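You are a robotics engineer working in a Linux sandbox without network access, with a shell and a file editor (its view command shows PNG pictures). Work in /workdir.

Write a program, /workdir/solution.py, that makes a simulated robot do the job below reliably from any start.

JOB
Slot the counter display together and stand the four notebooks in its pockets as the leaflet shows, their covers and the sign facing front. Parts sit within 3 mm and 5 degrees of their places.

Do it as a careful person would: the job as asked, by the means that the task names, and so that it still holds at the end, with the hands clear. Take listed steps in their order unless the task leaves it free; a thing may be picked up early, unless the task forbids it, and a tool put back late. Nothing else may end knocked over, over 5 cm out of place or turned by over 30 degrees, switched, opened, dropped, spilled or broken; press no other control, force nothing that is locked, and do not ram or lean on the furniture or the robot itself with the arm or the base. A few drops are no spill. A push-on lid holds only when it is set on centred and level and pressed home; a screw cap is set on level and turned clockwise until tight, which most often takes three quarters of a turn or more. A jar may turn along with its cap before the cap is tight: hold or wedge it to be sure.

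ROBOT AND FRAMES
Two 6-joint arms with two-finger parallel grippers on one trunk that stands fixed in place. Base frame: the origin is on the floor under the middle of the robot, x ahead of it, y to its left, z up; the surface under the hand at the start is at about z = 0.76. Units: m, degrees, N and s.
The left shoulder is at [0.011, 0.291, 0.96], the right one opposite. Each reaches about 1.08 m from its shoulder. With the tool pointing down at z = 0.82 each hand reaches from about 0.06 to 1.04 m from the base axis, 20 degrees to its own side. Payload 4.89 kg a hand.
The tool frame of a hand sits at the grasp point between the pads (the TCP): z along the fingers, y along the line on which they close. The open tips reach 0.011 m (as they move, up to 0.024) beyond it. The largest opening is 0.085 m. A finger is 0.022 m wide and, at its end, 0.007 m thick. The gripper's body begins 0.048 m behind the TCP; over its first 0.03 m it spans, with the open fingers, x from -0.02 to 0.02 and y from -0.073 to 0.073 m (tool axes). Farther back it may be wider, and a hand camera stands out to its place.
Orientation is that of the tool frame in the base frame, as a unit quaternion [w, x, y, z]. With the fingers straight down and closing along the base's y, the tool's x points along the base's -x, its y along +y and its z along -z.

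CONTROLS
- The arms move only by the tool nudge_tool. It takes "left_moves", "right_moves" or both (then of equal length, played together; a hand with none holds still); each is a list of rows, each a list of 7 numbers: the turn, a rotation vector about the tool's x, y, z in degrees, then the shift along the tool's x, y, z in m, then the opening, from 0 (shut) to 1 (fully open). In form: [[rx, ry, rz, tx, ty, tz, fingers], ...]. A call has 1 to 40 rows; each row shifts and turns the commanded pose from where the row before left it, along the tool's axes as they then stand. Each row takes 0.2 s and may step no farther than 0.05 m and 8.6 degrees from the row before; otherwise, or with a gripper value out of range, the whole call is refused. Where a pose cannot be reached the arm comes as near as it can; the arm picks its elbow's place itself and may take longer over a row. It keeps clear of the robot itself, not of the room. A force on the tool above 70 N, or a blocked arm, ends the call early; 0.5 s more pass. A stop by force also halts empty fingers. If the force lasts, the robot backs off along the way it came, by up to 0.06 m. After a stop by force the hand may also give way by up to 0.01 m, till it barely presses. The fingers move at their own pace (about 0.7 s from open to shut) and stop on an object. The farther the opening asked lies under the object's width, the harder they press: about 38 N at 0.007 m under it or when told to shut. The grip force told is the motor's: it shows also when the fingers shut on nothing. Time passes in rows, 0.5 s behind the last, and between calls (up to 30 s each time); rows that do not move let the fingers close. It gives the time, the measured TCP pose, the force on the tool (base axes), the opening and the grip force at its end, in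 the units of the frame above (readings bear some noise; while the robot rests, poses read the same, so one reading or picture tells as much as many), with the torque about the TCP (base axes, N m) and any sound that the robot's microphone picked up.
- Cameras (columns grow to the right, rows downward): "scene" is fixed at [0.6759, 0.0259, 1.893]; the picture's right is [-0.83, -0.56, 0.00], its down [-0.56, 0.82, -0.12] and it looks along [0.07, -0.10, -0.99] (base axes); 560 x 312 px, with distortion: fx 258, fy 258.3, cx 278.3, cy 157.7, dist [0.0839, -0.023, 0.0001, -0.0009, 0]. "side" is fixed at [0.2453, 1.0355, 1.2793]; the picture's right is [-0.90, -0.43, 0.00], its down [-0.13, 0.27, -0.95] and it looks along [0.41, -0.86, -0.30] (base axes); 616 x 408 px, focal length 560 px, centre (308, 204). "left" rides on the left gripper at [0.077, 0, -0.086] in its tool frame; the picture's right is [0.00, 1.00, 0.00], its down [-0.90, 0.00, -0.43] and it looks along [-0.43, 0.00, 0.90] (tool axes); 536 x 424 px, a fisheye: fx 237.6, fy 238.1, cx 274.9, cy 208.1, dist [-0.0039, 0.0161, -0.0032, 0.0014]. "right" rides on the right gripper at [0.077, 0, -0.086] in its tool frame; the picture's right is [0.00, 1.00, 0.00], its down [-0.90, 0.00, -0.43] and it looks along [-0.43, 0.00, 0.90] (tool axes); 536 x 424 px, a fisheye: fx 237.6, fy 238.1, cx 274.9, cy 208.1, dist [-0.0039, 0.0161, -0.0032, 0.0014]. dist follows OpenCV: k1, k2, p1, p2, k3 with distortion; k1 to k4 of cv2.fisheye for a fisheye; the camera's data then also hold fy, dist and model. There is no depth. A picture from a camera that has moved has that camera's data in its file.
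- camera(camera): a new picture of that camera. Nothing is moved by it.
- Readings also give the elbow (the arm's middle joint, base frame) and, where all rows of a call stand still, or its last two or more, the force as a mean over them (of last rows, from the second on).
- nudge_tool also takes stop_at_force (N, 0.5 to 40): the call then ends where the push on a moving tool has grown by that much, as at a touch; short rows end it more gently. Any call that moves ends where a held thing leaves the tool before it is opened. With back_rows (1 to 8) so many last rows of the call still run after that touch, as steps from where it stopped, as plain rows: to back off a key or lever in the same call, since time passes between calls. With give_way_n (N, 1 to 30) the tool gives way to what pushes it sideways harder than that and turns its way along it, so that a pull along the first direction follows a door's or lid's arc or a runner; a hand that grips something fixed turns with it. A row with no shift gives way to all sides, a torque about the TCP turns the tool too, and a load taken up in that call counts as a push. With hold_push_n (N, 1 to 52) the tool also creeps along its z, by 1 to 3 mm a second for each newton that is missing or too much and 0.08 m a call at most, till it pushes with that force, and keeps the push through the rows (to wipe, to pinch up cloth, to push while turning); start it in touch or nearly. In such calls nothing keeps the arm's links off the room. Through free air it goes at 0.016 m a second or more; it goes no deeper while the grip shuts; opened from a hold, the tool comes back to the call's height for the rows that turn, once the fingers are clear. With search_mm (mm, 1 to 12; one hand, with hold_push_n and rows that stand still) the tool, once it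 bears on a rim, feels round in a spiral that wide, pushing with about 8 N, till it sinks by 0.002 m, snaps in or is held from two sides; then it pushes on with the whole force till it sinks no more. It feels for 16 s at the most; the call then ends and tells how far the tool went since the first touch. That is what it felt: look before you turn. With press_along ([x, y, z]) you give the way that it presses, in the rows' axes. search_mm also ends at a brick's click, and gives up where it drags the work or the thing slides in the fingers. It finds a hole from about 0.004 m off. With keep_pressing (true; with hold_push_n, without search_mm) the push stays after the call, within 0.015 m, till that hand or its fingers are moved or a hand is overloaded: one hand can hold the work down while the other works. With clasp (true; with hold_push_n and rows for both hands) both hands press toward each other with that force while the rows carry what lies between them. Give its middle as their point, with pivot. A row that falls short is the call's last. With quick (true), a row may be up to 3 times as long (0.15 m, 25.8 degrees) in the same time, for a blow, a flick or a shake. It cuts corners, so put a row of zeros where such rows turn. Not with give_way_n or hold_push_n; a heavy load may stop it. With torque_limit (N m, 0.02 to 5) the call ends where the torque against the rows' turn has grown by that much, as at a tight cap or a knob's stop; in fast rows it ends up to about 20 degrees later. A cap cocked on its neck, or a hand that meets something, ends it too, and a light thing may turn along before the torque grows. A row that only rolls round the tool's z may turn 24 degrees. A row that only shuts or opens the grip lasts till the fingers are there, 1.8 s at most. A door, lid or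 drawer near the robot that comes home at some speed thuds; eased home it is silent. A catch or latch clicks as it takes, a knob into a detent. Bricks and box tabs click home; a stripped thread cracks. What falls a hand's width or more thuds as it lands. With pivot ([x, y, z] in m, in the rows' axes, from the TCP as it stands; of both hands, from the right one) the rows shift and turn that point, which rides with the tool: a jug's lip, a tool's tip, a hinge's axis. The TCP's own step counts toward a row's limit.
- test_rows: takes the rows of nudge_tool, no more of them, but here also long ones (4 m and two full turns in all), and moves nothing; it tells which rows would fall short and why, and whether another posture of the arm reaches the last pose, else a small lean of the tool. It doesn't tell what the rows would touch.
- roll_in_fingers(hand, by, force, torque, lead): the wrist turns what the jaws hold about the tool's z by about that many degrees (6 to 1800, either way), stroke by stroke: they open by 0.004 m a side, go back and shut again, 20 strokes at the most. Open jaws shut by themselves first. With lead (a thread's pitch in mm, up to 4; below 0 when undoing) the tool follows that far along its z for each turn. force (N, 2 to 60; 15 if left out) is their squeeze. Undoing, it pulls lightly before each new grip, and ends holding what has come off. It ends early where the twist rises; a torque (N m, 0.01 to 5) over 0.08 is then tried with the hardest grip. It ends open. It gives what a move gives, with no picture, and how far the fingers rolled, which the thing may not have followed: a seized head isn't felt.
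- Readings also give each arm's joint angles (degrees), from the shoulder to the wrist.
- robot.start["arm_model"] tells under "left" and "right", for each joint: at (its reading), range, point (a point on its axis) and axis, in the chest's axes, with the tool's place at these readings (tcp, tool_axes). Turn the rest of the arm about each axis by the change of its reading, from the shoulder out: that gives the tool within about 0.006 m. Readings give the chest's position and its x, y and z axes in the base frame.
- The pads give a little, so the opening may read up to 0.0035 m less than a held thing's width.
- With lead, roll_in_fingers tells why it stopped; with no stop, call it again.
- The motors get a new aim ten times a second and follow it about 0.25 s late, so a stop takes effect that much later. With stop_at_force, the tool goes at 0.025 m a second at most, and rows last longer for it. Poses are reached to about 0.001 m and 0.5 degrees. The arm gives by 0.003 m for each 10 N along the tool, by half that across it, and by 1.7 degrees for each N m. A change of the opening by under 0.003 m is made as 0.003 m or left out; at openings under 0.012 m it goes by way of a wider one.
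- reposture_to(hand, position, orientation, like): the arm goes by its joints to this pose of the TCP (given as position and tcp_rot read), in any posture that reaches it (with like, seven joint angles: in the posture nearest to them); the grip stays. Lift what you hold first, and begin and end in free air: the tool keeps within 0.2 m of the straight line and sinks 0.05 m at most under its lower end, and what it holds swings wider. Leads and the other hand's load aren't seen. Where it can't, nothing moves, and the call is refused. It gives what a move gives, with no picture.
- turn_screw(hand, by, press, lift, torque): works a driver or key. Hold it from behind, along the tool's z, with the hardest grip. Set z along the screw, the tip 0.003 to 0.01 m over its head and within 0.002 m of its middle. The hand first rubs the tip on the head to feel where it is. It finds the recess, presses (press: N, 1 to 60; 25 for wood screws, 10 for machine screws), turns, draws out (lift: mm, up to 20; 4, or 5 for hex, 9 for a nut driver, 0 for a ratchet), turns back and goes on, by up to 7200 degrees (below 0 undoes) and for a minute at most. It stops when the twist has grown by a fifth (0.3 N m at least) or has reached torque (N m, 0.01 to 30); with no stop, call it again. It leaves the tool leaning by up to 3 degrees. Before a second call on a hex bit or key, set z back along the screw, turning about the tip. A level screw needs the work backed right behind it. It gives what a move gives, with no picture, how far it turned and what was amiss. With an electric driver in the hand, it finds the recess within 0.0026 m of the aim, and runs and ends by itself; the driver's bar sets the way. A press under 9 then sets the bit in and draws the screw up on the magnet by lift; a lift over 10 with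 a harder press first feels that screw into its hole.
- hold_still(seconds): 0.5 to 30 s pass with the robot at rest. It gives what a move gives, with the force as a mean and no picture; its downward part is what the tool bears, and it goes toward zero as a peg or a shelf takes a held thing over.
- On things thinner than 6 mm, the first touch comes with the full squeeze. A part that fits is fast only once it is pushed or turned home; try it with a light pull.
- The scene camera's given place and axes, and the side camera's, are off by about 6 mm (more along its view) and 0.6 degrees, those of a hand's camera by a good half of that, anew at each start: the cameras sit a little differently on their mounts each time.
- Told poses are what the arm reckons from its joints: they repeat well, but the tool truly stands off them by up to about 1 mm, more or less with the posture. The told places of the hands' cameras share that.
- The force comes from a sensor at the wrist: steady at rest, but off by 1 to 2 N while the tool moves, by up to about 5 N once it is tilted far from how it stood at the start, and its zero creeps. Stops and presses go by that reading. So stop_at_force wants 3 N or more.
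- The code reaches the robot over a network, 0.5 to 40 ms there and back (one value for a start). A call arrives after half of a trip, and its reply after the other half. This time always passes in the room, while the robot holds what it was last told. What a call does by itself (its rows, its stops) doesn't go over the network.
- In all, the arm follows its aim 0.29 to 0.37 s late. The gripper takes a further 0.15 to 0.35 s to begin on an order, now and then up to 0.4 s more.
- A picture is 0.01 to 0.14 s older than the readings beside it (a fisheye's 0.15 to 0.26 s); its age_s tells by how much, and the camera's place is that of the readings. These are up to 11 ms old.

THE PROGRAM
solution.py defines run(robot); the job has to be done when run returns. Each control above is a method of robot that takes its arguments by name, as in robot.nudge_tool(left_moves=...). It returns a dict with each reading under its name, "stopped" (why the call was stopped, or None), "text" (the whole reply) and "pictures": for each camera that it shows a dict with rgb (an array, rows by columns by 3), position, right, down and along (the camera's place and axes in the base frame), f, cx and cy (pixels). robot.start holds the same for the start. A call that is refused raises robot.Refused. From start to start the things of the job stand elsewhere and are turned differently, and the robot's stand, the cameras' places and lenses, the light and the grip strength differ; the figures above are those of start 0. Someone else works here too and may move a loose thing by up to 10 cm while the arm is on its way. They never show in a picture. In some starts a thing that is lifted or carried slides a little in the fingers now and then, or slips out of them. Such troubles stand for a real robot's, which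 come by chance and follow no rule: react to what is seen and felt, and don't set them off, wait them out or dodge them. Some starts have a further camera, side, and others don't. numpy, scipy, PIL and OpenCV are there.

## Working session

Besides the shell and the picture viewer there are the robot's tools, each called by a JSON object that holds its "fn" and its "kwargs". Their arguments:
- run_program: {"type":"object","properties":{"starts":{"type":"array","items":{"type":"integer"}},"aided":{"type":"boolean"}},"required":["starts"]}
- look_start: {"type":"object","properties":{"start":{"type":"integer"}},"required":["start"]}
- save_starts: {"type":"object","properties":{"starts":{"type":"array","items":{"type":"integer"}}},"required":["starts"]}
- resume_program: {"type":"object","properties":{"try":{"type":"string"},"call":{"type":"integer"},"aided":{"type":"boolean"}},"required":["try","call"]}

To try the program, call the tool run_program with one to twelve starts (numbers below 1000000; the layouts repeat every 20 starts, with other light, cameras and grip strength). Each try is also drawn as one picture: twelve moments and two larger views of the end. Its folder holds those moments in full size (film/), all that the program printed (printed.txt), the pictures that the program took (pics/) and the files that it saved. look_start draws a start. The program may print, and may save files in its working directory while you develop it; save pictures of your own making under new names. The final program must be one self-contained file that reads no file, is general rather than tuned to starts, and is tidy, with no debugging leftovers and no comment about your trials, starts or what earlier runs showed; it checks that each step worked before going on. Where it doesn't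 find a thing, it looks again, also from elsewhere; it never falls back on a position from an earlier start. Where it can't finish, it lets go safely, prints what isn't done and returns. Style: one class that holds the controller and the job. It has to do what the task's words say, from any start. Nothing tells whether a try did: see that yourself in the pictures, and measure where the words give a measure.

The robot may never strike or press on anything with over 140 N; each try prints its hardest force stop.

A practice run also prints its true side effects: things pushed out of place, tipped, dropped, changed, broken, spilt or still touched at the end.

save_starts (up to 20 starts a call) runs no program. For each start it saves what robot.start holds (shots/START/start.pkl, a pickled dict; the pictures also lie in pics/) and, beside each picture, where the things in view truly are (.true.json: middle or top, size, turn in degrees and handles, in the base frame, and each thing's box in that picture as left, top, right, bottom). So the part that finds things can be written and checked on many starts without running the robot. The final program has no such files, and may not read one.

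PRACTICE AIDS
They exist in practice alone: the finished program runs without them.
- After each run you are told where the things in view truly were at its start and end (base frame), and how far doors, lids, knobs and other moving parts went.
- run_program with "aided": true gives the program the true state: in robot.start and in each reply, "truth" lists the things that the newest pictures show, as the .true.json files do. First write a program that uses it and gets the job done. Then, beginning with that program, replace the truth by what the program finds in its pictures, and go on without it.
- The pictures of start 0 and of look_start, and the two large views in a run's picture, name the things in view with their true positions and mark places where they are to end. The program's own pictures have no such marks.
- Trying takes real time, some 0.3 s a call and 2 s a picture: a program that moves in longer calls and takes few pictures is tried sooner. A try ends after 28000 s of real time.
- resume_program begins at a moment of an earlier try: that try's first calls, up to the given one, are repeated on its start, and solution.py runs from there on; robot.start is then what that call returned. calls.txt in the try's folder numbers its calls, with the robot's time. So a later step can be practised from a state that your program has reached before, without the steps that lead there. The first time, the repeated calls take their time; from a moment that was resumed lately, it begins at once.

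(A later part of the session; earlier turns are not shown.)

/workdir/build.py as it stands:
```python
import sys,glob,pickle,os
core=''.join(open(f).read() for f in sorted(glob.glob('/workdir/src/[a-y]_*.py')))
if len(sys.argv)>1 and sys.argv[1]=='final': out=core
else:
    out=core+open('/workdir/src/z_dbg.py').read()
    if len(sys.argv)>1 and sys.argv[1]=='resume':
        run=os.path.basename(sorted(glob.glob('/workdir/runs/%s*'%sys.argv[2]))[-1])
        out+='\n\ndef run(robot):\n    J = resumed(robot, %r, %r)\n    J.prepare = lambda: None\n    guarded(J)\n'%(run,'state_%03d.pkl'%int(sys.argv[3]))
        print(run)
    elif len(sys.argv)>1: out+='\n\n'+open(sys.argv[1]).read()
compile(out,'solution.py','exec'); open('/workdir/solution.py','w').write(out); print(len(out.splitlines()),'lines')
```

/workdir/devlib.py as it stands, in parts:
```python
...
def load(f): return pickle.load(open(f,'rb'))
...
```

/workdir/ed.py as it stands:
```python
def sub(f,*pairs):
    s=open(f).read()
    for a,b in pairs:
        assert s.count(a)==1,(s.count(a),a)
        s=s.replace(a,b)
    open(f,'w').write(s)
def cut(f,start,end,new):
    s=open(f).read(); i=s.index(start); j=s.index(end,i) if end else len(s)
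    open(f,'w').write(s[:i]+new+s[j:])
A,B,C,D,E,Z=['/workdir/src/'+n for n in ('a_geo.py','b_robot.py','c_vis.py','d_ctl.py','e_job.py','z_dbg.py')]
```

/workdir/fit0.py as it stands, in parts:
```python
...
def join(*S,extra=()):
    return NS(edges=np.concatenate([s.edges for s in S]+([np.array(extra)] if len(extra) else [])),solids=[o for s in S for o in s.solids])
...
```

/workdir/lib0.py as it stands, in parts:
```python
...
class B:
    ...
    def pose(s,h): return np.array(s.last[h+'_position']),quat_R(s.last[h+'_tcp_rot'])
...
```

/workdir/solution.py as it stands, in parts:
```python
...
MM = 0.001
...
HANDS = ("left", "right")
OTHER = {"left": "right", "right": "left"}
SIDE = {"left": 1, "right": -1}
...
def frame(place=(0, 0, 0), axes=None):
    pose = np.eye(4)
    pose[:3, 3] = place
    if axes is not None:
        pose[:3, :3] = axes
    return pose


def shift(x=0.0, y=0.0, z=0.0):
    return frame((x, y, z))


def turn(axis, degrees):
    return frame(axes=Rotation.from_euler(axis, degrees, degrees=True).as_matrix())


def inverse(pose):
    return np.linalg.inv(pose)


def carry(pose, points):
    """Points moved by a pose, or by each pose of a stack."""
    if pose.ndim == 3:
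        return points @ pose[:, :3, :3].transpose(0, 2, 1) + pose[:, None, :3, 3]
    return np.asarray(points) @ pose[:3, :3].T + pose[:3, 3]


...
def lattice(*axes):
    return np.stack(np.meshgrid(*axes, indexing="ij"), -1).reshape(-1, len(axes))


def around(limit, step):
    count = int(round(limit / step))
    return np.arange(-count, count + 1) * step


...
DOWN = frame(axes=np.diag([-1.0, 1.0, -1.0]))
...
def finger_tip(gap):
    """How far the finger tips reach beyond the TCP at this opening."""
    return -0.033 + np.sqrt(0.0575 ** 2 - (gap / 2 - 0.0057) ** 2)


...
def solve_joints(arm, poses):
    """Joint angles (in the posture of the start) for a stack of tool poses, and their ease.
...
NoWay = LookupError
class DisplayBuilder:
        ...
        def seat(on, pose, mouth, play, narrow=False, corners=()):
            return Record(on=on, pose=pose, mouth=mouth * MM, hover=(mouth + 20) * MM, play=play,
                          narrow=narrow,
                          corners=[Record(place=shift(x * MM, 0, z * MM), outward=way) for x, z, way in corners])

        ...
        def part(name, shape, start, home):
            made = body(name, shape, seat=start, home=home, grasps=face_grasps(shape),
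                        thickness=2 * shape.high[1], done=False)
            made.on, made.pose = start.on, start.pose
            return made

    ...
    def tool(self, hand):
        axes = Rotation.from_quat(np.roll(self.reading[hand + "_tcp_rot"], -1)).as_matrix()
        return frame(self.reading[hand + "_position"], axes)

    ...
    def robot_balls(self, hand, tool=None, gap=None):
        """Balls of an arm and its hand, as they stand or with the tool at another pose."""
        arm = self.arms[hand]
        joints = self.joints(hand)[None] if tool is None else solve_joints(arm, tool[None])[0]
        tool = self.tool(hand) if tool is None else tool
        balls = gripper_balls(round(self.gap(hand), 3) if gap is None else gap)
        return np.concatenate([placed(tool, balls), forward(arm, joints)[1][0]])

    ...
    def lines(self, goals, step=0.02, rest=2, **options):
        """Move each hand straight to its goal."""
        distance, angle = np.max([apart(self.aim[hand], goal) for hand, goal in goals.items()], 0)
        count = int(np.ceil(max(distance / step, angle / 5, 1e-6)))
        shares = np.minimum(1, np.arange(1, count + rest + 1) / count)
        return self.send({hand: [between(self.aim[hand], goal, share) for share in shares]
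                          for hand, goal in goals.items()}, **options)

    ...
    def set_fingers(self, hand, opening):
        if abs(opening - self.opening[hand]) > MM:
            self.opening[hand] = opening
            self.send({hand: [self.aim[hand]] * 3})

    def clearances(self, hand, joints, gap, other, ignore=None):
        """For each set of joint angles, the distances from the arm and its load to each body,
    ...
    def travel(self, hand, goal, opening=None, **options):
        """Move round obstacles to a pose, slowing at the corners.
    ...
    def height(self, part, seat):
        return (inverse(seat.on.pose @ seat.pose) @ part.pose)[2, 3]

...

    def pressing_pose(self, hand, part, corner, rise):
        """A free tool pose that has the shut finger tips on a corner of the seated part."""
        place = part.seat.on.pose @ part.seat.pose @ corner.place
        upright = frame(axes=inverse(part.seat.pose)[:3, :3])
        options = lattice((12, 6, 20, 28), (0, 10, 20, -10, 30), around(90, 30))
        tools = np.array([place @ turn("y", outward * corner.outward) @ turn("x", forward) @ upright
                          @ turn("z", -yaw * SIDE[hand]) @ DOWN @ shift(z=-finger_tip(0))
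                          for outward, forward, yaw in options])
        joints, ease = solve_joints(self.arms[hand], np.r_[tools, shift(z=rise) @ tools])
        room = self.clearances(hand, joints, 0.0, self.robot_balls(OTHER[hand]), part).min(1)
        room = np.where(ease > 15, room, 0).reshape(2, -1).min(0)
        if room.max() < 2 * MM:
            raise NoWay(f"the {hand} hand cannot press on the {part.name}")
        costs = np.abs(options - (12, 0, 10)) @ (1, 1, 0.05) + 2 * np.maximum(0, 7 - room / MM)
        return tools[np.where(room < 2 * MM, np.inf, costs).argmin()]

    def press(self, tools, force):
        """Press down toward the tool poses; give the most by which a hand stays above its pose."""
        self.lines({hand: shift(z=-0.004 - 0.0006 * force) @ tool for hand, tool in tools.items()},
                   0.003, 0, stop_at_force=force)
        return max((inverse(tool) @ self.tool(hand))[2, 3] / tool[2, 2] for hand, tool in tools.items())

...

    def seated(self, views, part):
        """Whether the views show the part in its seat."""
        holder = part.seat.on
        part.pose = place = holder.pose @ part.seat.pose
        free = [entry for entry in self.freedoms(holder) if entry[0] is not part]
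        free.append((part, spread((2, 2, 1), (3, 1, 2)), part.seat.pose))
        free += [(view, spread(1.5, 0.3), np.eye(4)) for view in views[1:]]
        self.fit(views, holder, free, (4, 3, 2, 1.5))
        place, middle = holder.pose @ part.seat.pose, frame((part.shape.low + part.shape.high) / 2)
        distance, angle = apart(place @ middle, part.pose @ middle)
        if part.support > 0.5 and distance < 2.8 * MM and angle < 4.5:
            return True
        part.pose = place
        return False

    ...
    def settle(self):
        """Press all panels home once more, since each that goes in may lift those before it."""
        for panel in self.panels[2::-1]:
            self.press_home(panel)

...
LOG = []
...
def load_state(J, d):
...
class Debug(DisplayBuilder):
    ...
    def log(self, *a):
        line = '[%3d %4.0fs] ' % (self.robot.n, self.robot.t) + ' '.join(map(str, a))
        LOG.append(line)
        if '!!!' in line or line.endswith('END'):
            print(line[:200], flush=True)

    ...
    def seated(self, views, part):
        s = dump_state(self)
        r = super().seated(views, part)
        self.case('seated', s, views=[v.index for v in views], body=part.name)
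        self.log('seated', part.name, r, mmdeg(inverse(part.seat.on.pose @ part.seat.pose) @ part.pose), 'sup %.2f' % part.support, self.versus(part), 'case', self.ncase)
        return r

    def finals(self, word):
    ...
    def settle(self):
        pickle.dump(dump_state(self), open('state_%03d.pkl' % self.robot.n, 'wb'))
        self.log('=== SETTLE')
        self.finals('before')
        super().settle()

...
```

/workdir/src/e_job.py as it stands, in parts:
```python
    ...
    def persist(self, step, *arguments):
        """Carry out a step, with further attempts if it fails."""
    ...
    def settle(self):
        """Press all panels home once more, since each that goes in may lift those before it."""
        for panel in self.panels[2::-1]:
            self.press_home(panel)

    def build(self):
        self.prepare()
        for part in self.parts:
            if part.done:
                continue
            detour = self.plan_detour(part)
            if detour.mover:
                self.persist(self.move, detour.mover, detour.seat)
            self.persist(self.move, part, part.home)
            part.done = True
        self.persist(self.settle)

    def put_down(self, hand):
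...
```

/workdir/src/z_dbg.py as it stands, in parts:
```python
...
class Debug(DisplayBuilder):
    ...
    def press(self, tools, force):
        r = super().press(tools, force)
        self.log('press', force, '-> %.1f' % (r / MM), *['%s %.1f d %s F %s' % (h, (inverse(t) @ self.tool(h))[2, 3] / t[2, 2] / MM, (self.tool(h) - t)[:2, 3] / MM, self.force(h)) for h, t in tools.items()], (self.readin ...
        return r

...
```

```bash
cd /workdir && cp -r src src_017 && python3 - <<'EOF'
from ed import *
cut(E,"    def pressing_pose(self","    def seated(self",'''    def pressing_way(self, hand, part, corner, rise):
        """Free tool poses that bring the shut finger tips before, over and onto a part's corner.

        The hand leans only in the part's plane, so that it does not push the part over."""
        place = part.seat.on.pose @ part.seat.pose @ corner.place
        upright = frame(axes=inverse(part.seat.pose)[:3, :3])
        options = lattice((12, 20, 28, 34, 40), (0, -3, -5), around(90, 30))
        tools = np.array([place @ shift(y=across * MM) @ turn("y", outward * corner.outward)
                          @ shift(x=outward * corner.outward * 0.04 * MM) @ upright
                          @ turn("z", -yaw * SIDE[hand]) @ DOWN @ shift(z=-finger_tip(0))
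                          for outward, across, yaw in options])
        ways = np.array([shift(z=rise) @ tools @ shift(z=-0.03), shift(z=rise) @ tools, tools])
        joints, ease = solve_joints(self.arms[hand], np.concatenate(ways))
        room = self.clearances(hand, joints, 0.0, self.robot_balls(OTHER[hand]), part).min(1)
        room = np.where(ease > 15, room, 0).reshape(3, -1).min(0)
        if room.max() < 3 * MM:
            raise NoWay(f"the {hand} hand cannot press on the {part.name}")
        costs = np.abs(options - (12, 0, 10)) @ (1, 1, 0.1) + 8 * np.maximum(0, 7 - room / MM)
        return ways[:, np.where(room < 3 * MM, np.inf, costs).argmin()]

    def press(self, tools, depth):
        """Aim that far under the tool poses; give the most by which a hand stays above its pose."""
        goals = {hand: shift(z=-depth) @ tool for hand, tool in tools.items()}
        if not self.lines(goals, 0.003, stop_at_force=40):
            self.aim.update(goals)
        return max((inverse(tool) @ self.tool(hand))[2, 3] / tool[2, 2] for hand, tool in tools.items())

    def press_home(self, part, first="left"):
        """Press a part straight down, a panel at both ends at once, till it stands on the base."""
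        rise, before, over, tools = max(0.0, self.height(part, part.seat)) + 0.018, {}, {}, {}
        corners = dict(zip(HANDS if len(part.seat.corners) == 2 else [first], part.seat.corners))
        for hand in sorted(corners, key=lambda hand: hand != first):
            before[hand], over[hand], tools[hand] = self.pressing_way(hand, part, corners[hand], rise)
            self.set_fingers(hand, 0.0)
            self.travel(hand, before[hand])
        blocked = self.lines(over, 0.005, stop_at_force=5)
        home = not blocked and any(self.press(tools, depth) < MM for depth in (0.009, 0.015))
        self.lines(over, 0.005, 0)
        self.lines(before, 0.01)
        if not home:
            raise RuntimeError(f"the {part.name} does not go home")
        part.pose = part.seat.on.pose @ part.seat.pose

''')
sub(Z,("""    def press(self, tools, force):
        r = super().press(tools, force)
        self.log('press', force,""","""    def pressing_way(self, hand, part, corner, rise):
        w = super().pressing_way(hand, part, corner, rise)
        joints, ease = solve_joints(self.arms[hand], w)
        self.log('way', hand, part.name, 'z', w[2][:3, 2], 'y', w[2][:3, 1], 'tip', carry(inverse(self.base.pose) @ w[2], (0, 0, finger_tip(0))) / MM, 'room', self.clearances(hand, joints, 0.0, self.robot_balls(OTHER[hand]), part).min(1) / MM)
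        return w

    def press(self, tools, force):
        r = super().press(tools, force)
        self.log('press', force,"""),
("        self.finals('before')\n        super().settle()","        self.finals('before')\n        super().settle()"))
EOF
cat > t_way.py <<'EOF'
import sys, pickle, glob, numpy as np
import importlib.util
spec = importlib.util.spec_from_file_location('sol', 'solution.py'); S = importlib.util.module_from_spec(spec); spec.loader.exec_module(S)
for run in sorted(glob.glob('runs/017_*')):
    class R: pass
    r = R(); r.start = pickle.load(open(run + '/start.pkl', 'rb')); r.Refused = KeyError; r.n = r.t = 0; r.truth=None
    J = S.Debug(r)
    S.load_state(J, pickle.load(open(run + '/state_end.pkl', 'rb')))
    if not all(p.done for p in J.parts): continue
    S.LOG.clear()
    for p in J.panels:
        for h, c in zip(S.HANDS, p.home.corners):
            try: J.pressing_way(h, p, c, 0.018)
            except LookupError as e: print(e)
    print(run); print('\n'.join(S.LOG))
EOF
python3 build.py && python3 t_way.py
```

```text
1852 lines
runs/017_start10
[  0    0s] way left low panel z [-0.   -0.34 -0.94] y [ 0.5   0.81 -0.3 ] tip [-37.   112.75  74.73] room [15.03  5.42  5.41]
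[  0    0s] way right low panel z [-0.    0.34 -0.94] y [-0.5   0.81  0.3 ] tip [ -37.   -112.75   74.73] room [15.57  5.94  5.92]
[  0    0s] way left medium panel z [-0.   -0.56 -0.83] y [ 0.    0.83 -0.56] tip [-21.   113.13  99.24] room [23.08  7.24  7.21]
[  0    0s] way right medium panel z [-0.    0.56 -0.83] y [0.   0.83 0.56] tip [ -21.   -113.13   99.24] room [23.06  7.16  7.13]
[  0    0s] way left tall panel z [-0.   -0.47 -0.88] y [ 0.5   0.76 -0.41] tip [ -3.   112.99 124.47] room [20.88  7.6   6.78]
[  0    0s] way right tall panel z [-0.    0.47 -0.88] y [-0.5   0.77  0.41] tip [  -0.   -112.99  124.47] room [18.52  9.38  7.26]
[  0    0s] way left sign z [-0.   -0.21 -0.98] y [ 0.    0.98 -0.21] tip [ 30.   112.47 244.9 ] room [30. 30. 30.]
[  0    0s] way right sign z [-0.    0.21 -0.98] y [0.   0.98 0.21] tip [  30.   -112.47  244.9 ] room [30. 30. 30.]
runs/017_start14
[  0    0s] way left low panel z [-0.   -0.34 -0.94] y [ 0.5   0.81 -0.3 ] tip [-37.   112.75  74.73] room [16.    6.33  6.27]
[  0    0s] way right low panel z [-0.    0.56 -0.83] y [-0.    0.83  0.56] tip [ -37.   -113.13   74.24] room [23.07  7.14  7.1 ]
[  0    0s] way left medium panel z [-0.   -0.47 -0.88] y [ 0.5   0.77 -0.41] tip [-21.   112.99  99.47] room [19.89  6.42  6.39]
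[  0    0s] way right medium panel z [-0.    0.56 -0.83] y [-0.    0.83  0.56] tip [ -21.   -113.13   99.24] room [23.07  7.14  7.1 ]
[  0    0s] way left tall panel z [-0.   -0.56 -0.83] y [-0.    0.83 -0.56] tip [  0.   113.13 124.24] room [20.33  8.98  8.98]
[  0    0s] way right tall panel z [-0.    0.47 -0.88] y [-0.5   0.76  0.41] tip [   0.   -112.99  124.47] room [18.47  8.55  6.66]
[  0    0s] way left sign z [-0.   -0.21 -0.98] y [-0.    0.98 -0.21] tip [ 30.   112.47 244.9 ] room [30. 30. 30.]
[  0    0s] way right sign z [-0.    0.21 -0.98] y [-0.    0.98  0.21] tip [  30.   -112.47  244.9 ] room [30. 30. 30.]
runs/017_start15
[  0    0s] way left low panel z [-0.   -0.34 -0.94] y [ 0.5   0.81 -0.3 ] tip [-37.   112.75  74.73] room [15.84  5.97  5.98]
[  0    0s] way right low panel z [-0.    0.56 -0.83] y [-0.    0.83  0.56] tip [ -37.   -113.13   74.24] room [23.06  7.21  7.19]
[  0    0s] way left medium panel z [-0.   -0.56 -0.83] y [-0.    0.83 -0.56] tip [-21.   113.13  99.24] room [23.05  7.14  7.12]
[  0    0s] way right medium panel z [-0.    0.56 -0.83] y [-0.    0.83  0.56] tip [ -21.   -113.13   99.24] room [23.06  7.21  7.19]
[  0    0s] way left tall panel z [-0.   -0.47 -0.88] y [ 0.5   0.77 -0.41] tip [  0.   112.99 124.47] room [18.33  9.68  7.58]
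[  0    0s] way right tall panel z [-0.    0.47 -0.88] y [-0.5   0.76  0.41] tip [   0.   -112.99  124.47] room [17.34  8.58  6.47]
[  0    0s] way left sign z [-0.   -0.21 -0.98] y [-0.    0.98 -0.21] tip [ 30.   112.47 244.9 ] room [30. 30. 30.]
[  0    0s] way right sign z [-0.    0.21 -0.98] y [-0.    0.98  0.21] tip [  30.   -112.47  244.9 ] room [30. 30. 30.]
runs/017_start16
[  0    0s] way left low panel z [ 0.   -0.34 -0.94] y [ 0.5   0.82 -0.3 ] tip [-37.   112.75  74.73] room [15.68  5.99  5.95]
[  0    0s] way right low panel z [-0.    0.34 -0.94] y [-0.5   0.81  0.3 ] tip [ -37.   -112.75   74.73] room [15.36  5.62  5.67]
[  0    0s] way left medium panel z [ 0.   -0.56 -0.83] y [-0.    0.83 -0.56] tip [-21.   113.13  99.24] room [23.06  7.17  7.16]
[  0    0s] way right medium panel z [-0.    0.56 -0.83] y [-0.    0.83  0.56] tip [ -21.   -113.13   99.24] room [23.08  7.22  7.21]
[  0    0s] way left tall panel z [ 0.   -0.47 -0.88] y [ 0.5   0.77 -0.41] tip [  0.   112.99 124.47] room [19.09  8.72  6.71]
[  0    0s] way right tall panel z [-0.    0.56 -0.83] y [-0.    0.83  0.56] tip [  -0.   -113.13  124.24] room [19.38  8.86  8.89]
[  0    0s] way left sign z [ 0.   -0.21 -0.98] y [-0.    0.98 -0.21] tip [ 30.   112.47 244.9 ] room [30. 30. 30.]
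[  0    0s] way right sign z [-0.    0.47 -0.88] y [-0.    0.88  0.47] tip [  30.   -112.99  244.47] room [30. 30. 30.]
runs/017_start4
[  0    0s] way left low panel z [ 0.   -0.34 -0.94] y [ 0.49  0.82 -0.3 ] tip [-37.   112.75  74.73] room [15.44  5.74  5.78]
[  0    0s] way right low panel z [-0.01  0.56 -0.83] y [-0.01  0.83  0.56] tip [ -37.   -113.13   74.24] room [23.05  7.2   7.17]
[  0    0s] way left medium panel z [ 0.   -0.56 -0.83] y [-0.01  0.83 -0.56] tip [-21.   113.13  99.24] room [23.11  7.23  7.2 ]
[  0    0s] way right medium panel z [-0.01  0.56 -0.83] y [-0.01  0.83  0.56] tip [ -21.   -113.13   99.24] room [23.05  7.2   7.17]
[  0    0s] way left tall panel z [ 0.   -0.47 -0.88] y [ 0.49  0.77 -0.41] tip [  0.   112.99 124.47] room [18.59  8.89  6.71]
[  0    0s] way right tall panel z [-0.01  0.56 -0.83] y [-0.01  0.83  0.56] tip [  -0.   -113.13  124.24] room [17.08  9.09  9.12]
[  0    0s] way left sign z [ 0.   -0.21 -0.98] y [-0.01  0.98 -0.21] tip [ 30.   112.47 244.9 ] room [30. 30. 30.]
[  0    0s] way right sign z [-0.    0.21 -0.98] y [-0.01  0.98  0.21] tip [  30.   -112.47  244.9 ] room [30. 30. 30.]
runs/017_start6
[  0    0s] way left low panel z [-0.   -0.34 -0.94] y [ 0.5   0.81 -0.3 ] tip [-37.   112.75  74.73] room [16.03  6.35  6.27]
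[  0    0s] way right low panel z [-0.    0.34 -0.94] y [-0.5   0.81  0.3 ] tip [ -37.   -112.75   74.73] room [15.08  5.53  5.47]
[  0    0s] way left medium panel z [-0.   -0.56 -0.83] y [-0.    0.83 -0.56] tip [-21.   113.13  99.24] room [23.08  7.17  7.14]
[  0    0s] way right medium panel z [-0.    0.56 -0.83] y [0.   0.83 0.56] tip [ -21.   -113.13   99.24] room [23.09  7.15  7.11]
[  0    0s] way left tall panel z [-0.   -0.47 -0.88] y [ 0.5   0.77 -0.41] tip [  0.   112.99 124.47] room [18.7   9.23  7.25]
[  0    0s] way right tall panel z [-0.    0.56 -0.83] y [0.   0.83 0.56] tip [  -0.   -113.13  124.24] room [18.45  9.32  9.35]
[  0    0s] way left sign z [-0.   -0.21 -0.98] y [-0.    0.98 -0.21] tip [ 30.   112.47 244.9 ] room [30. 30. 30.]
[  0    0s] way right sign z [-0.    0.21 -0.98] y [-0.    0.98  0.21] tip [  30.   -112.47  244.9 ] room [30. 30. 30.]
runs/017_start7
[  0    0s] way left low panel z [-0.   -0.34 -0.94] y [ 0.5   0.81 -0.3 ] tip [-37.   112.75  74.73] room [15.94  6.16  6.18]
[  0    0s] way right low panel z [-0.    0.34 -0.94] y [-0.5   0.81  0.3 ] tip [ -37.   -112.75   74.73] room [15.55  5.76  5.79]
[  0    0s] way left medium panel z [-0.   -0.56 -0.83] y [-0.    0.83 -0.56] tip [-21.   113.13  99.24] room [23.04  7.16  7.13]
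[  0    0s] way right medium panel z [-0.    0.47 -0.88] y [-0.5   0.76  0.41] tip [ -21.   -112.99   99.47] room [20.5   6.41  6.38]
[  0    0s] way left tall panel z [-0.   -0.47 -0.88] y [ 0.5   0.77 -0.41] tip [  0.   112.99 124.47] room [18.79  8.73  6.63]
[  0    0s] way right tall panel z [-0.    0.47 -0.88] y [-0.5   0.76  0.41] tip [   0.   -112.99  124.47] room [17.54  8.72  6.61]
[  0    0s] way left sign z [-0.   -0.21 -0.98] y [-0.    0.98 -0.21] tip [ 30.   112.47 244.9 ] room [30. 30. 30.]
[  0    0s] way right sign z [-0.    0.21 -0.98] y [-0.    0.98  0.21] tip [  30.   -112.47  244.9 ] room [30. 30. 30.]
```

```bash
cd /workdir && python3 build.py resume 017_start4 424
```

```text
017_start4
1858 lines
```

{"fn": "resume_program", "kwargs": {"try": "runs/017_start4", "call": 424, "aided": true}}

```text
start 4: the program ran to its end; ended at 1174 s after 42 calls; force stops 0; side effects: display red on the floor; picture: runs/019_start4/film.png
truly, at the start (base frame, m): plywood cheek middle [0.695, -0.102, 0.816], turned -101.0 degrees; plywood cheek middle [0.688, -0.141, 0.816], turned -101.0 degrees; plywood cheek middle [0.68, -0.181, 0.816], turned -101.0 degrees; low cross panel middle [0.624, 0.401, 0.795], turned -108.0 degrees; medium cross panel middle [0.672, 0.385, 0.808], turned -108.0 degrees; tall cross panel middle [0.719, 0.37, 0.82], turned -108.0 degrees; display sign middle [0.764, 0.356, 0.881], turned -108.0 degrees; green display notebook middle [0.815, -0.297, 0.841], turned -114.0 degrees; purple display notebook middle [0.861, -0.317, 0.841], turned -114.0 degrees; red display notebook middle [0.906, -0.338, 0.841], turned -114.0 degrees; orange display notebook middle [0.952, -0.359, 0.841], turned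 -114.0 degrees; cheek holder middle [0.688, -0.141, 0.773], turned -101.0 degrees; notebook holder middle [0.883, -0.328, 0.781], turned -114.0 degrees; panel holder middle [0.696, 0.378, 0.775], turned -108.0 degrees; display base middle [0.8, 0.07, 0.785], turned -90.0 degrees
truly, at the end (base frame, m): plywood cheek middle [0.815, 0.063, 0.812], turned -96.0 degrees; plywood cheek middle [0.805, -0.038, 0.812], turned -95.0 degrees; plywood cheek middle [0.795, -0.141, 0.813], turned -95.0 degrees; low cross panel middle [0.773, -0.035, 0.808], turned -96.0 degrees; medium cross panel middle [0.673, 0.118, 0.762], turned -98.0 degrees; tall cross panel middle [0.685, 0.381, 0.821], turned -117.0 degrees; display sign middle [0.728, 0.36, 0.88], turned -117.0 degrees; green display notebook middle [0.775, -0.359, 0.841], turned -137.0 degrees; purple display notebook middle [0.824, -0.382, 0.841], turned -137.0 degrees; red display notebook middle [0.599, -0.937, 0.004], turned -132.0 degrees; orange display notebook middle [0.884, -0.463, 0.841], turned -137.0 degrees; panel holder middle [0.665, 0.391, 0.775], turned -117.0 degrees
[430 1093s] ### MOVED notebook holder [0.83, -0.42, 0.781] -141.0 -> [0.832, -0.408, 0.781] -137.0
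the tall panel does not go home; trying again
the tall panel does not go home; trying again
the tall panel does not go home; trying again
Giving up: the medium panel does not go home.
[460 1160s] ### MOVED panel holder [0.7, 0.374, 0.775] -107.0 -> [0.665, 0.391, 0.775] -117.0
The display is complete.
[466 1174s] END
```

```bash
cd /workdir && cut -c1-260 runs/019_start4/log.txt
```

```text
[424    0s] === SETTLE
[425    0s] way left tall panel z [ 0.   -0.47 -0.88] y [ 0.49  0.77 -0.41] tip [  0.   112.99 124.47] room [18.59  8.9   6.71]
[426 1077s]   send left 3 {} err [133.47 -37.61 -79.51] [ 5.15 -3.59  3.07] F [0.8 0.  0.5] gap 0.0  []
[428 1084s] way right tall panel z [-0.01  0.56 -0.83] y [-0.01  0.83  0.56] tip [  -0.   -113.13  124.24] room [17.08  9.09  9.12]
[429 1089s]   send right 21 {} err [ -24.38 -234.46  -38.68] [ -5.13 -20.79  56.84] F [-8.3 -1.1 20.8] gap 0.0  []
[430 1093s] ### MOVED notebook holder [0.83, -0.42, 0.781] -141.0 -> [0.832, -0.408, 0.781] -137.0
[430 1093s]   send right 17 {} err [ 1.85 -1.91  0.37] [-2.7   0.65 -0.68] F [-0.1  0.  -1. ] gap 0.0  []
[433 1100s]   send left 12 {'stop_at_force': 40} err [ -0.72  -3.1  -11.29] [-1.64  2.05 -0.91] F [-2.8  3.4 27. ] gap 0.0  []
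[433 1100s] press 0.009 -> 3.8 left 3.8 d [-0.94  2.6 ] F [-2.8  3.4 27. ] right -9.1 d [-0.23  0.62] F [ 0.1  0.2 -0.9] 
[434 1103s]   send left 5 {'stop_at_force': 40} err [ -1.11  -4.37 -15.25] [-2.35  3.04 -1.09] F [-2.9  4.9 36.1] gap 0.0  []
[434 1103s] press 0.015 -> 2.3 left 2.3 d [-1.24  3.3 ] F [-2.9  4.9 36.1] right -15.4 d [0.17 0.92] F [-0.2  0.1 -0.9] 
[436 1108s] === SETTLE
[437 1108s] before left cheek [-0.77 -2.44  0.  ] tilt 3 [0.764, 0.86]
[437 1108s] before middle cheek [ 0. -1.  0.] tilt 1 [0.764, 0.86]
[437 1108s] before right cheek [ 0.77 -1.56  1.  ] tilt 1 [0.764, 0.861]
[437 1108s] before low panel [-0.18 -1.34  0.5 ] tilt 1 [0.78, 0.836]
[437 1108s] before medium panel [-16.09   0.33 -12.  ] tilt 1 [0.78, 0.836]
[437 1108s] before tall panel [-32.    2.  -24.5] tilt 1 [0.78, 0.836]
[437 1108s] before green notebook [  -0.5  -273.32  -12.  ] tilt 0 [0.768, 0.914]
[437 1108s] before red notebook [ -11.27 -375.75  -12.  ] tilt 0 [0.768, 0.914]
[437 1108s] before purple notebook [ -16.41 -271.64  -42.  ] tilt 0 [0.768, 0.914]
[437 1108s] before orange notebook [ -27.18 -374.08  -42.  ] tilt 0 [0.768, 0.914]
[437 1108s] before sign [-60.84 393.14 -12.5 ] tilt 3 [0.768, 0.993]
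[437 1108s] way left tall panel z [ 0.   -0.47 -0.88] y [ 0.49  0.77 -0.41] tip [  0.   112.99 124.47] room [18.59  8.9   6.71]
[437 1108s] way right tall panel z [-0.01  0.56 -0.83] y [-0.01  0.83  0.56] tip [  -0.   -113.13  124.24] room [17.08  9.09  9.12]
[439 1113s]   send left 12 {'stop_at_force': 40} err [ -1.03  -2.84 -10.31] [-1.87  2.03 -0.76] F [-3.4  4.6 26. ] gap 0.0  []
[439 1113s] press 0.009 -> 2.7 left 2.7 d [-0.54  2.2 ] F [-3.4  4.6 26. ] right -9.1 d [-0.33  0.22] F [ 0.1  0.5 -0.9] 
[440 1116s]   send left 5 {'stop_at_force': 40} err [ -1.51  -3.26 -14.86] [-2.65  2.8  -0.89] F [-3.1  5.  33.6] gap 0.0  []
[440 1116s] press 0.015 -> 1.8 left 1.8 d [-0.34  3.8 ] F [-3.1  5.  33.6] right -15.0 d [-0.13  0.32] F [ 0.2  0.2 -1.2] 
[442 1120s] === SETTLE
[443 1120s] before left cheek [-0.77 -2.44  0.  ] tilt 3 [0.764, 0.86]
[443 1120s] before middle cheek [ 0. -1.  0.] tilt 1 [0.764, 0.86]
[443 1120s] before right cheek [ 0.77 -1.56  1.  ] tilt 1 [0.764, 0.861]
[443 1120s] before low panel [-0.18 -1.34  0.5 ] tilt 1 [0.78, 0.836]
[443 1120s] before medium panel [-16.09   0.33 -12.  ] tilt 1 [0.78, 0.836]
[443 1120s] before tall panel [-32.    2.  -24.5] tilt 1 [0.78, 0.836]
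[443 1120s] before green notebook [  -0.5  -273.32  -12.  ] tilt 0 [0.768, 0.914]
[443 1120s] before red notebook [ -11.27 -375.75  -12.  ] tilt 0 [0.768, 0.914]
[443 1120s] before purple notebook [ -16.41 -271.64  -42.  ] tilt 0 [0.768, 0.914]
[443 1120s] before orange notebook [ -27.18 -374.08  -42.  ] tilt 0 [0.768, 0.914]
[443 1120s] before sign [-59.84 393.14 -12.5 ] tilt 3 [0.768, 0.993]
[443 1120s] way left tall panel z [ 0.   -0.47 -0.88] y [ 0.49  0.77 -0.41] tip [  0.   112.99 124.47] room [18.59  8.9   6.71]
[443 1120s] way right tall panel z [-0.01  0.56 -0.83] y [-0.01  0.83  0.56] tip [  -0.   -113.13  124.24] room [17.08  9.09  9.12]
[445 1126s]   send left 12 {'stop_at_force': 40} err [-0.36 -2.68 -9.65] [-1.55  1.83 -0.72] F [-1.9  4.  24.4] gap 0.0  []
[445 1126s] press 0.009 -> 1.9 left 1.9 d [-1.04  2.3 ] F [-1.9  4.  24.4] right -8.5 d [-0.03  0.32] F [-0.1  0.4 -1.7] 
[446 1129s]   send left 5 {'stop_at_force': 40} err [ -0.87  -3.76 -14.23] [-2.25  2.44 -0.94] F [-3.2  4.2 33.9] gap 0.0  []
[446 1129s] press 0.015 -> 1.1 left 1.1 d [-1.14  3.4 ] F [-3.2  4.2 33.9] right -14.6 d [-0.13  0.12] F [-0.1  0.2 -1. ] 
[448 1133s] === SETTLE
[449 1133s] before left cheek [-0.77 -2.44  0.  ] tilt 3 [0.764, 0.86]
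[449 1133s] before middle cheek [ 0. -1.  0.] tilt 1 [0.764, 0.86]
[449 1133s] before right cheek [ 0.77 -1.56  1.  ] tilt 1 [0.764, 0.861]
[449 1133s] before low panel [-0.18 -1.34  0.5 ] tilt 1 [0.78, 0.836]
[449 1133s] before medium panel [-16.09   0.33 -12.  ] tilt 1 [0.78, 0.836]
[449 1133s] before tall panel [-32.    2.  -24.5] tilt 1 [0.78, 0.836]
[449 1133s] before green notebook [  -0.5  -273.32  -12.  ] tilt 0 [0.768, 0.914]
[449 1133s] before red notebook [ -11.27 -375.75  -12.  ] tilt 0 [0.768, 0.914]
[449 1133s] before purple notebook [ -16.41 -271.64  -42.  ] tilt 0 [0.768, 0.914]
[449 1133s] before orange notebook [ -27.18 -374.08  -42.  ] tilt 0 [0.768, 0.914]
[449 1133s] before sign [-58.84 392.14 -12.5 ] tilt 3 [0.768, 0.993]
[449 1133s] way left tall panel z [ 0.   -0.47 -0.88] y [ 0.49  0.77 -0.41] tip [  0.   112.99 124.47] room [18.59  8.9   6.71]
[449 1133s] way right tall panel z [-0.01  0.56 -0.83] y [-0.01  0.83  0.56] tip [  -0.   -113.13  124.24] room [17.08  9.09  9.12]
[451 1139s]   send left 12 {'stop_at_force': 40} err [-1.25 -2.84 -9.23] [-1.39  1.55 -0.68] F [-2.9  4.2 22.8] gap 0.0  []
[451 1139s] press 0.009 -> 1.5 left 1.5 d [-0.34  1.6 ] F [-2.9  4.2 22.8] right -9.1 d [-0.23  0.12] F [ 0.2  0.6 -0.9] 
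[452 1142s]   send left 5 {'stop_at_force': 40} err [ -1.29  -3.9  -13.15] [-2.29  2.31 -1.03] F [-3.4  4.2 32.7] gap 0.0  []
[452 1142s] press 0.015 -> -0.1 left -0.1 d [-0.84  2.6 ] F [-3.4  4.2 32.7] right -16.7 d [-0.43  0.82] F [ 0.   0.  -1.5] 
[454 1146s] way left medium panel z [ 0.   -0.56 -0.83] y [-0.01  0.83 -0.56] tip [-21.   113.13  99.24] room [23.11  7.23  7.2 ]
[455 1149s] way right medium panel z [-0.01  0.56 -0.83] y [-0.01  0.83  0.56] tip [ -21.   -113.13   99.24] room [23.05  7.2   7.17]
[458 1155s]   send left 1 {} err [-0.81 -2.25 -2.24] [-0.51  0.42 -0.11] F [0.5 1.1 8.3] gap 0.0  []
[459 1156s]   send left 5 {} err [0.04 0.88 2.5 ] [-0.01  0.24  0.06] F [ 0.8 -0.1  2.8] gap 0.0  []
[460 1160s] ### MOVED panel holder [0.7, 0.374, 0.775] -107.0 -> [0.665, 0.391, 0.775] -117.0
[466 1174s] final left cheek [-0.77 -2.44  0.  ] tilt 3 [0.764, 0.86]
[466 1174s] final middle cheek [ 0. -1.  0.] tilt 1 [0.764, 0.86]
[466 1174s] final right cheek [ 0.77 -1.56  1.  ] tilt 1 [0.764, 0.861]
[466 1174s] final low panel [-0.18 -1.34  0.5 ] tilt 1 [0.78, 0.836]
[466 1174s] final medium panel [-16.09   0.33 -12.  ] tilt 1 [0.78, 0.836]
[466 1174s] final tall panel [-32.    2.  -24.5] tilt 1 [0.78, 0.836]
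[466 1174s] final green notebook [  -0.5  -273.32  -12.  ] tilt 0 [0.768, 0.914]
[466 1174s] final red notebook [ -11.27 -375.75  -12.  ] tilt 0 [0.768, 0.914]
[466 1174s] final purple notebook [ -16.41 -271.64  -42.  ] tilt 0 [0.768, 0.914]
[466 1174s] final orange notebook [ -27.18 -374.08  -42.  ] tilt 0 [0.768, 0.914]
[466 1174s] final sign [-106.84  400.14  -12.5 ] tilt 3 [0.768, 0.993]
[466 1174s] END
```

View /workdir/runs/019_start4/film.png

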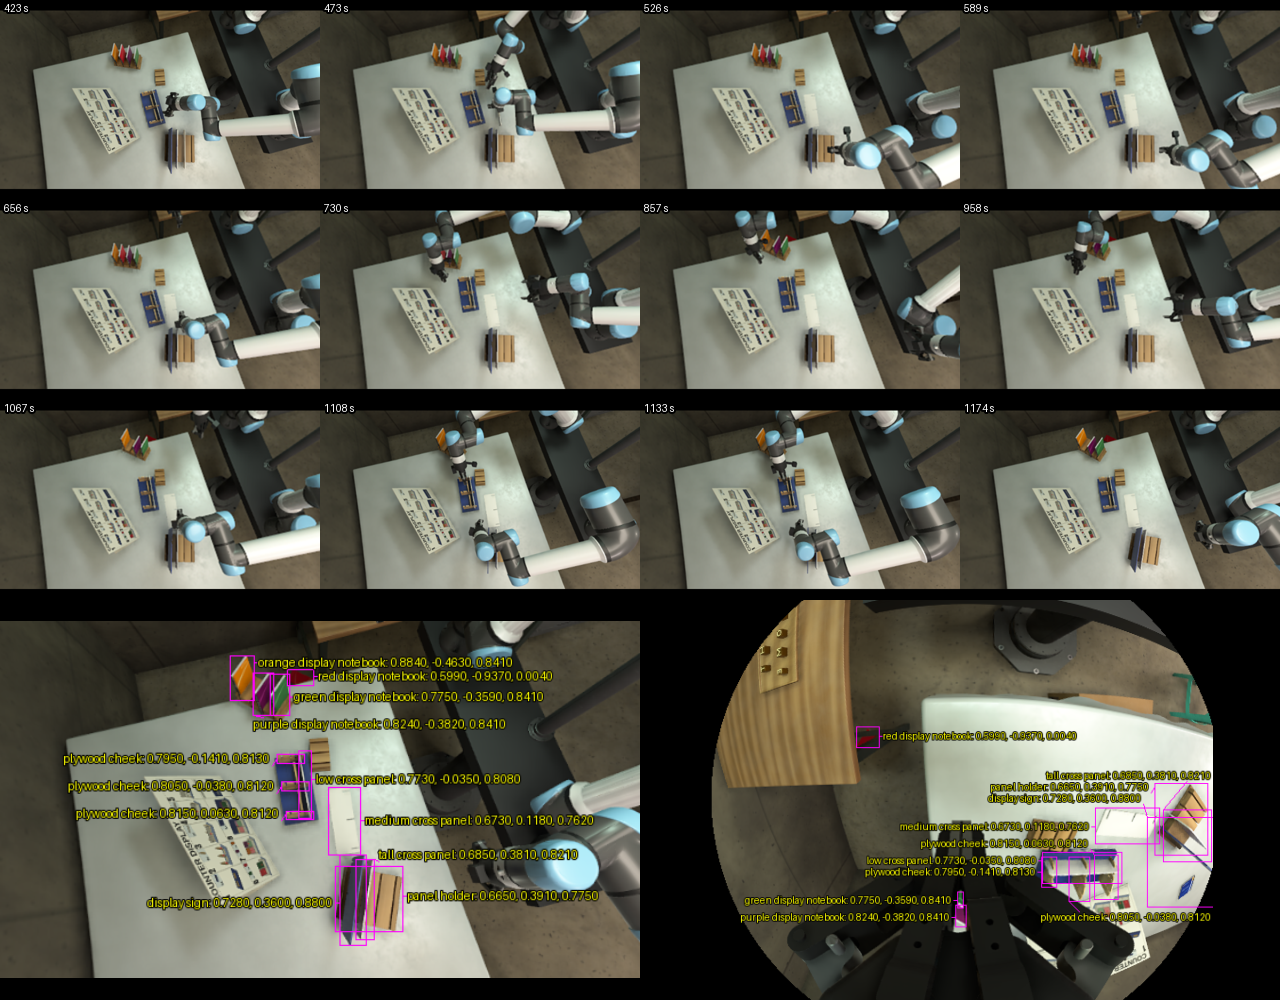

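```bash
cd /workdir && head -5 runs/019_start4/calls.txt && diff <(head -424 runs/019_start4/calls.txt) <(head -424 runs/017_start4/calls.txt) | head -20; head -3 runs/019_start4/printed.txt | cut -c1-200
```

```text
1 2.9 s nudge_tool
2 4.1 s nudge_tool
3 5.9 s nudge_tool
4 8.2 s nudge_tool
5 8.2 s camera
179,424c179,424
< 179 456.4 s nudge_tool
< 180 462.5 s nudge_tool
< 181 462.5 s camera
< 182 462.6 s camera
< 183 464.9 s nudge_tool
< 184 464.9 s camera
< 185 465.0 s camera
< 186 468.1 s nudge_tool
< 187 473.3 s nudge_tool
< 188 474.9 s nudge_tool
< 189 478.0 s nudge_tool
< 190 482.9 s nudge_tool
< 191 487.9 s nudge_tool
< 192 490.0 s nudge_tool
< 193 491.6 s nudge_tool
< 194 496.9 s nudge_tool
< 195 499.1 s nudge_tool
< 196 503.6 s nudge_tool
< 197 505.4 s nudge_tool
[430 1093s] ### MOVED notebook holder [0.83, -0.42, 0.781] -141.0 -> [0.832, -0.408, 0.781] -137.0
the tall panel does not go home; trying again
the tall panel does not go home; trying again
```

```bash
cd /workdir && python3 - <<'EOF'
from ed import *
sub(E,('''        """Aim that far under the tool poses; give the most by which a hand stays above its pose."""''',
'''        """Aim that far under the tool poses; tell whether each hand comes to bear at its pose."""'''),
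('''        return max((inverse(tool) @ self.tool(hand))[2, 3] / tool[2, 2] for hand, tool in tools.items())
''','''        return all(-5 * MM < (inverse(tool) @ self.tool(hand))[2, 3] / tool[2, 2] < MM
                   for hand, tool in tools.items())
'''),
("any(self.press(tools, depth) < MM for depth in (0.009, 0.015))","any(self.press(tools, depth) for depth in (0.009, 0.015))"),
('''        for panel in self.panels[2::-1]:
            self.press_home(panel)
''','''        for panel in self.panels[2::-1]:
            panel.done = False
            self.persist(self.press_home, panel)
            panel.done = True
'''),
("        self.persist(self.settle)\n","        self.settle()\n"))
sub(Z,("'-> %.1f' % (r / MM)","r"))
EOF
python3 build.py
```

```text
1855 lines
```

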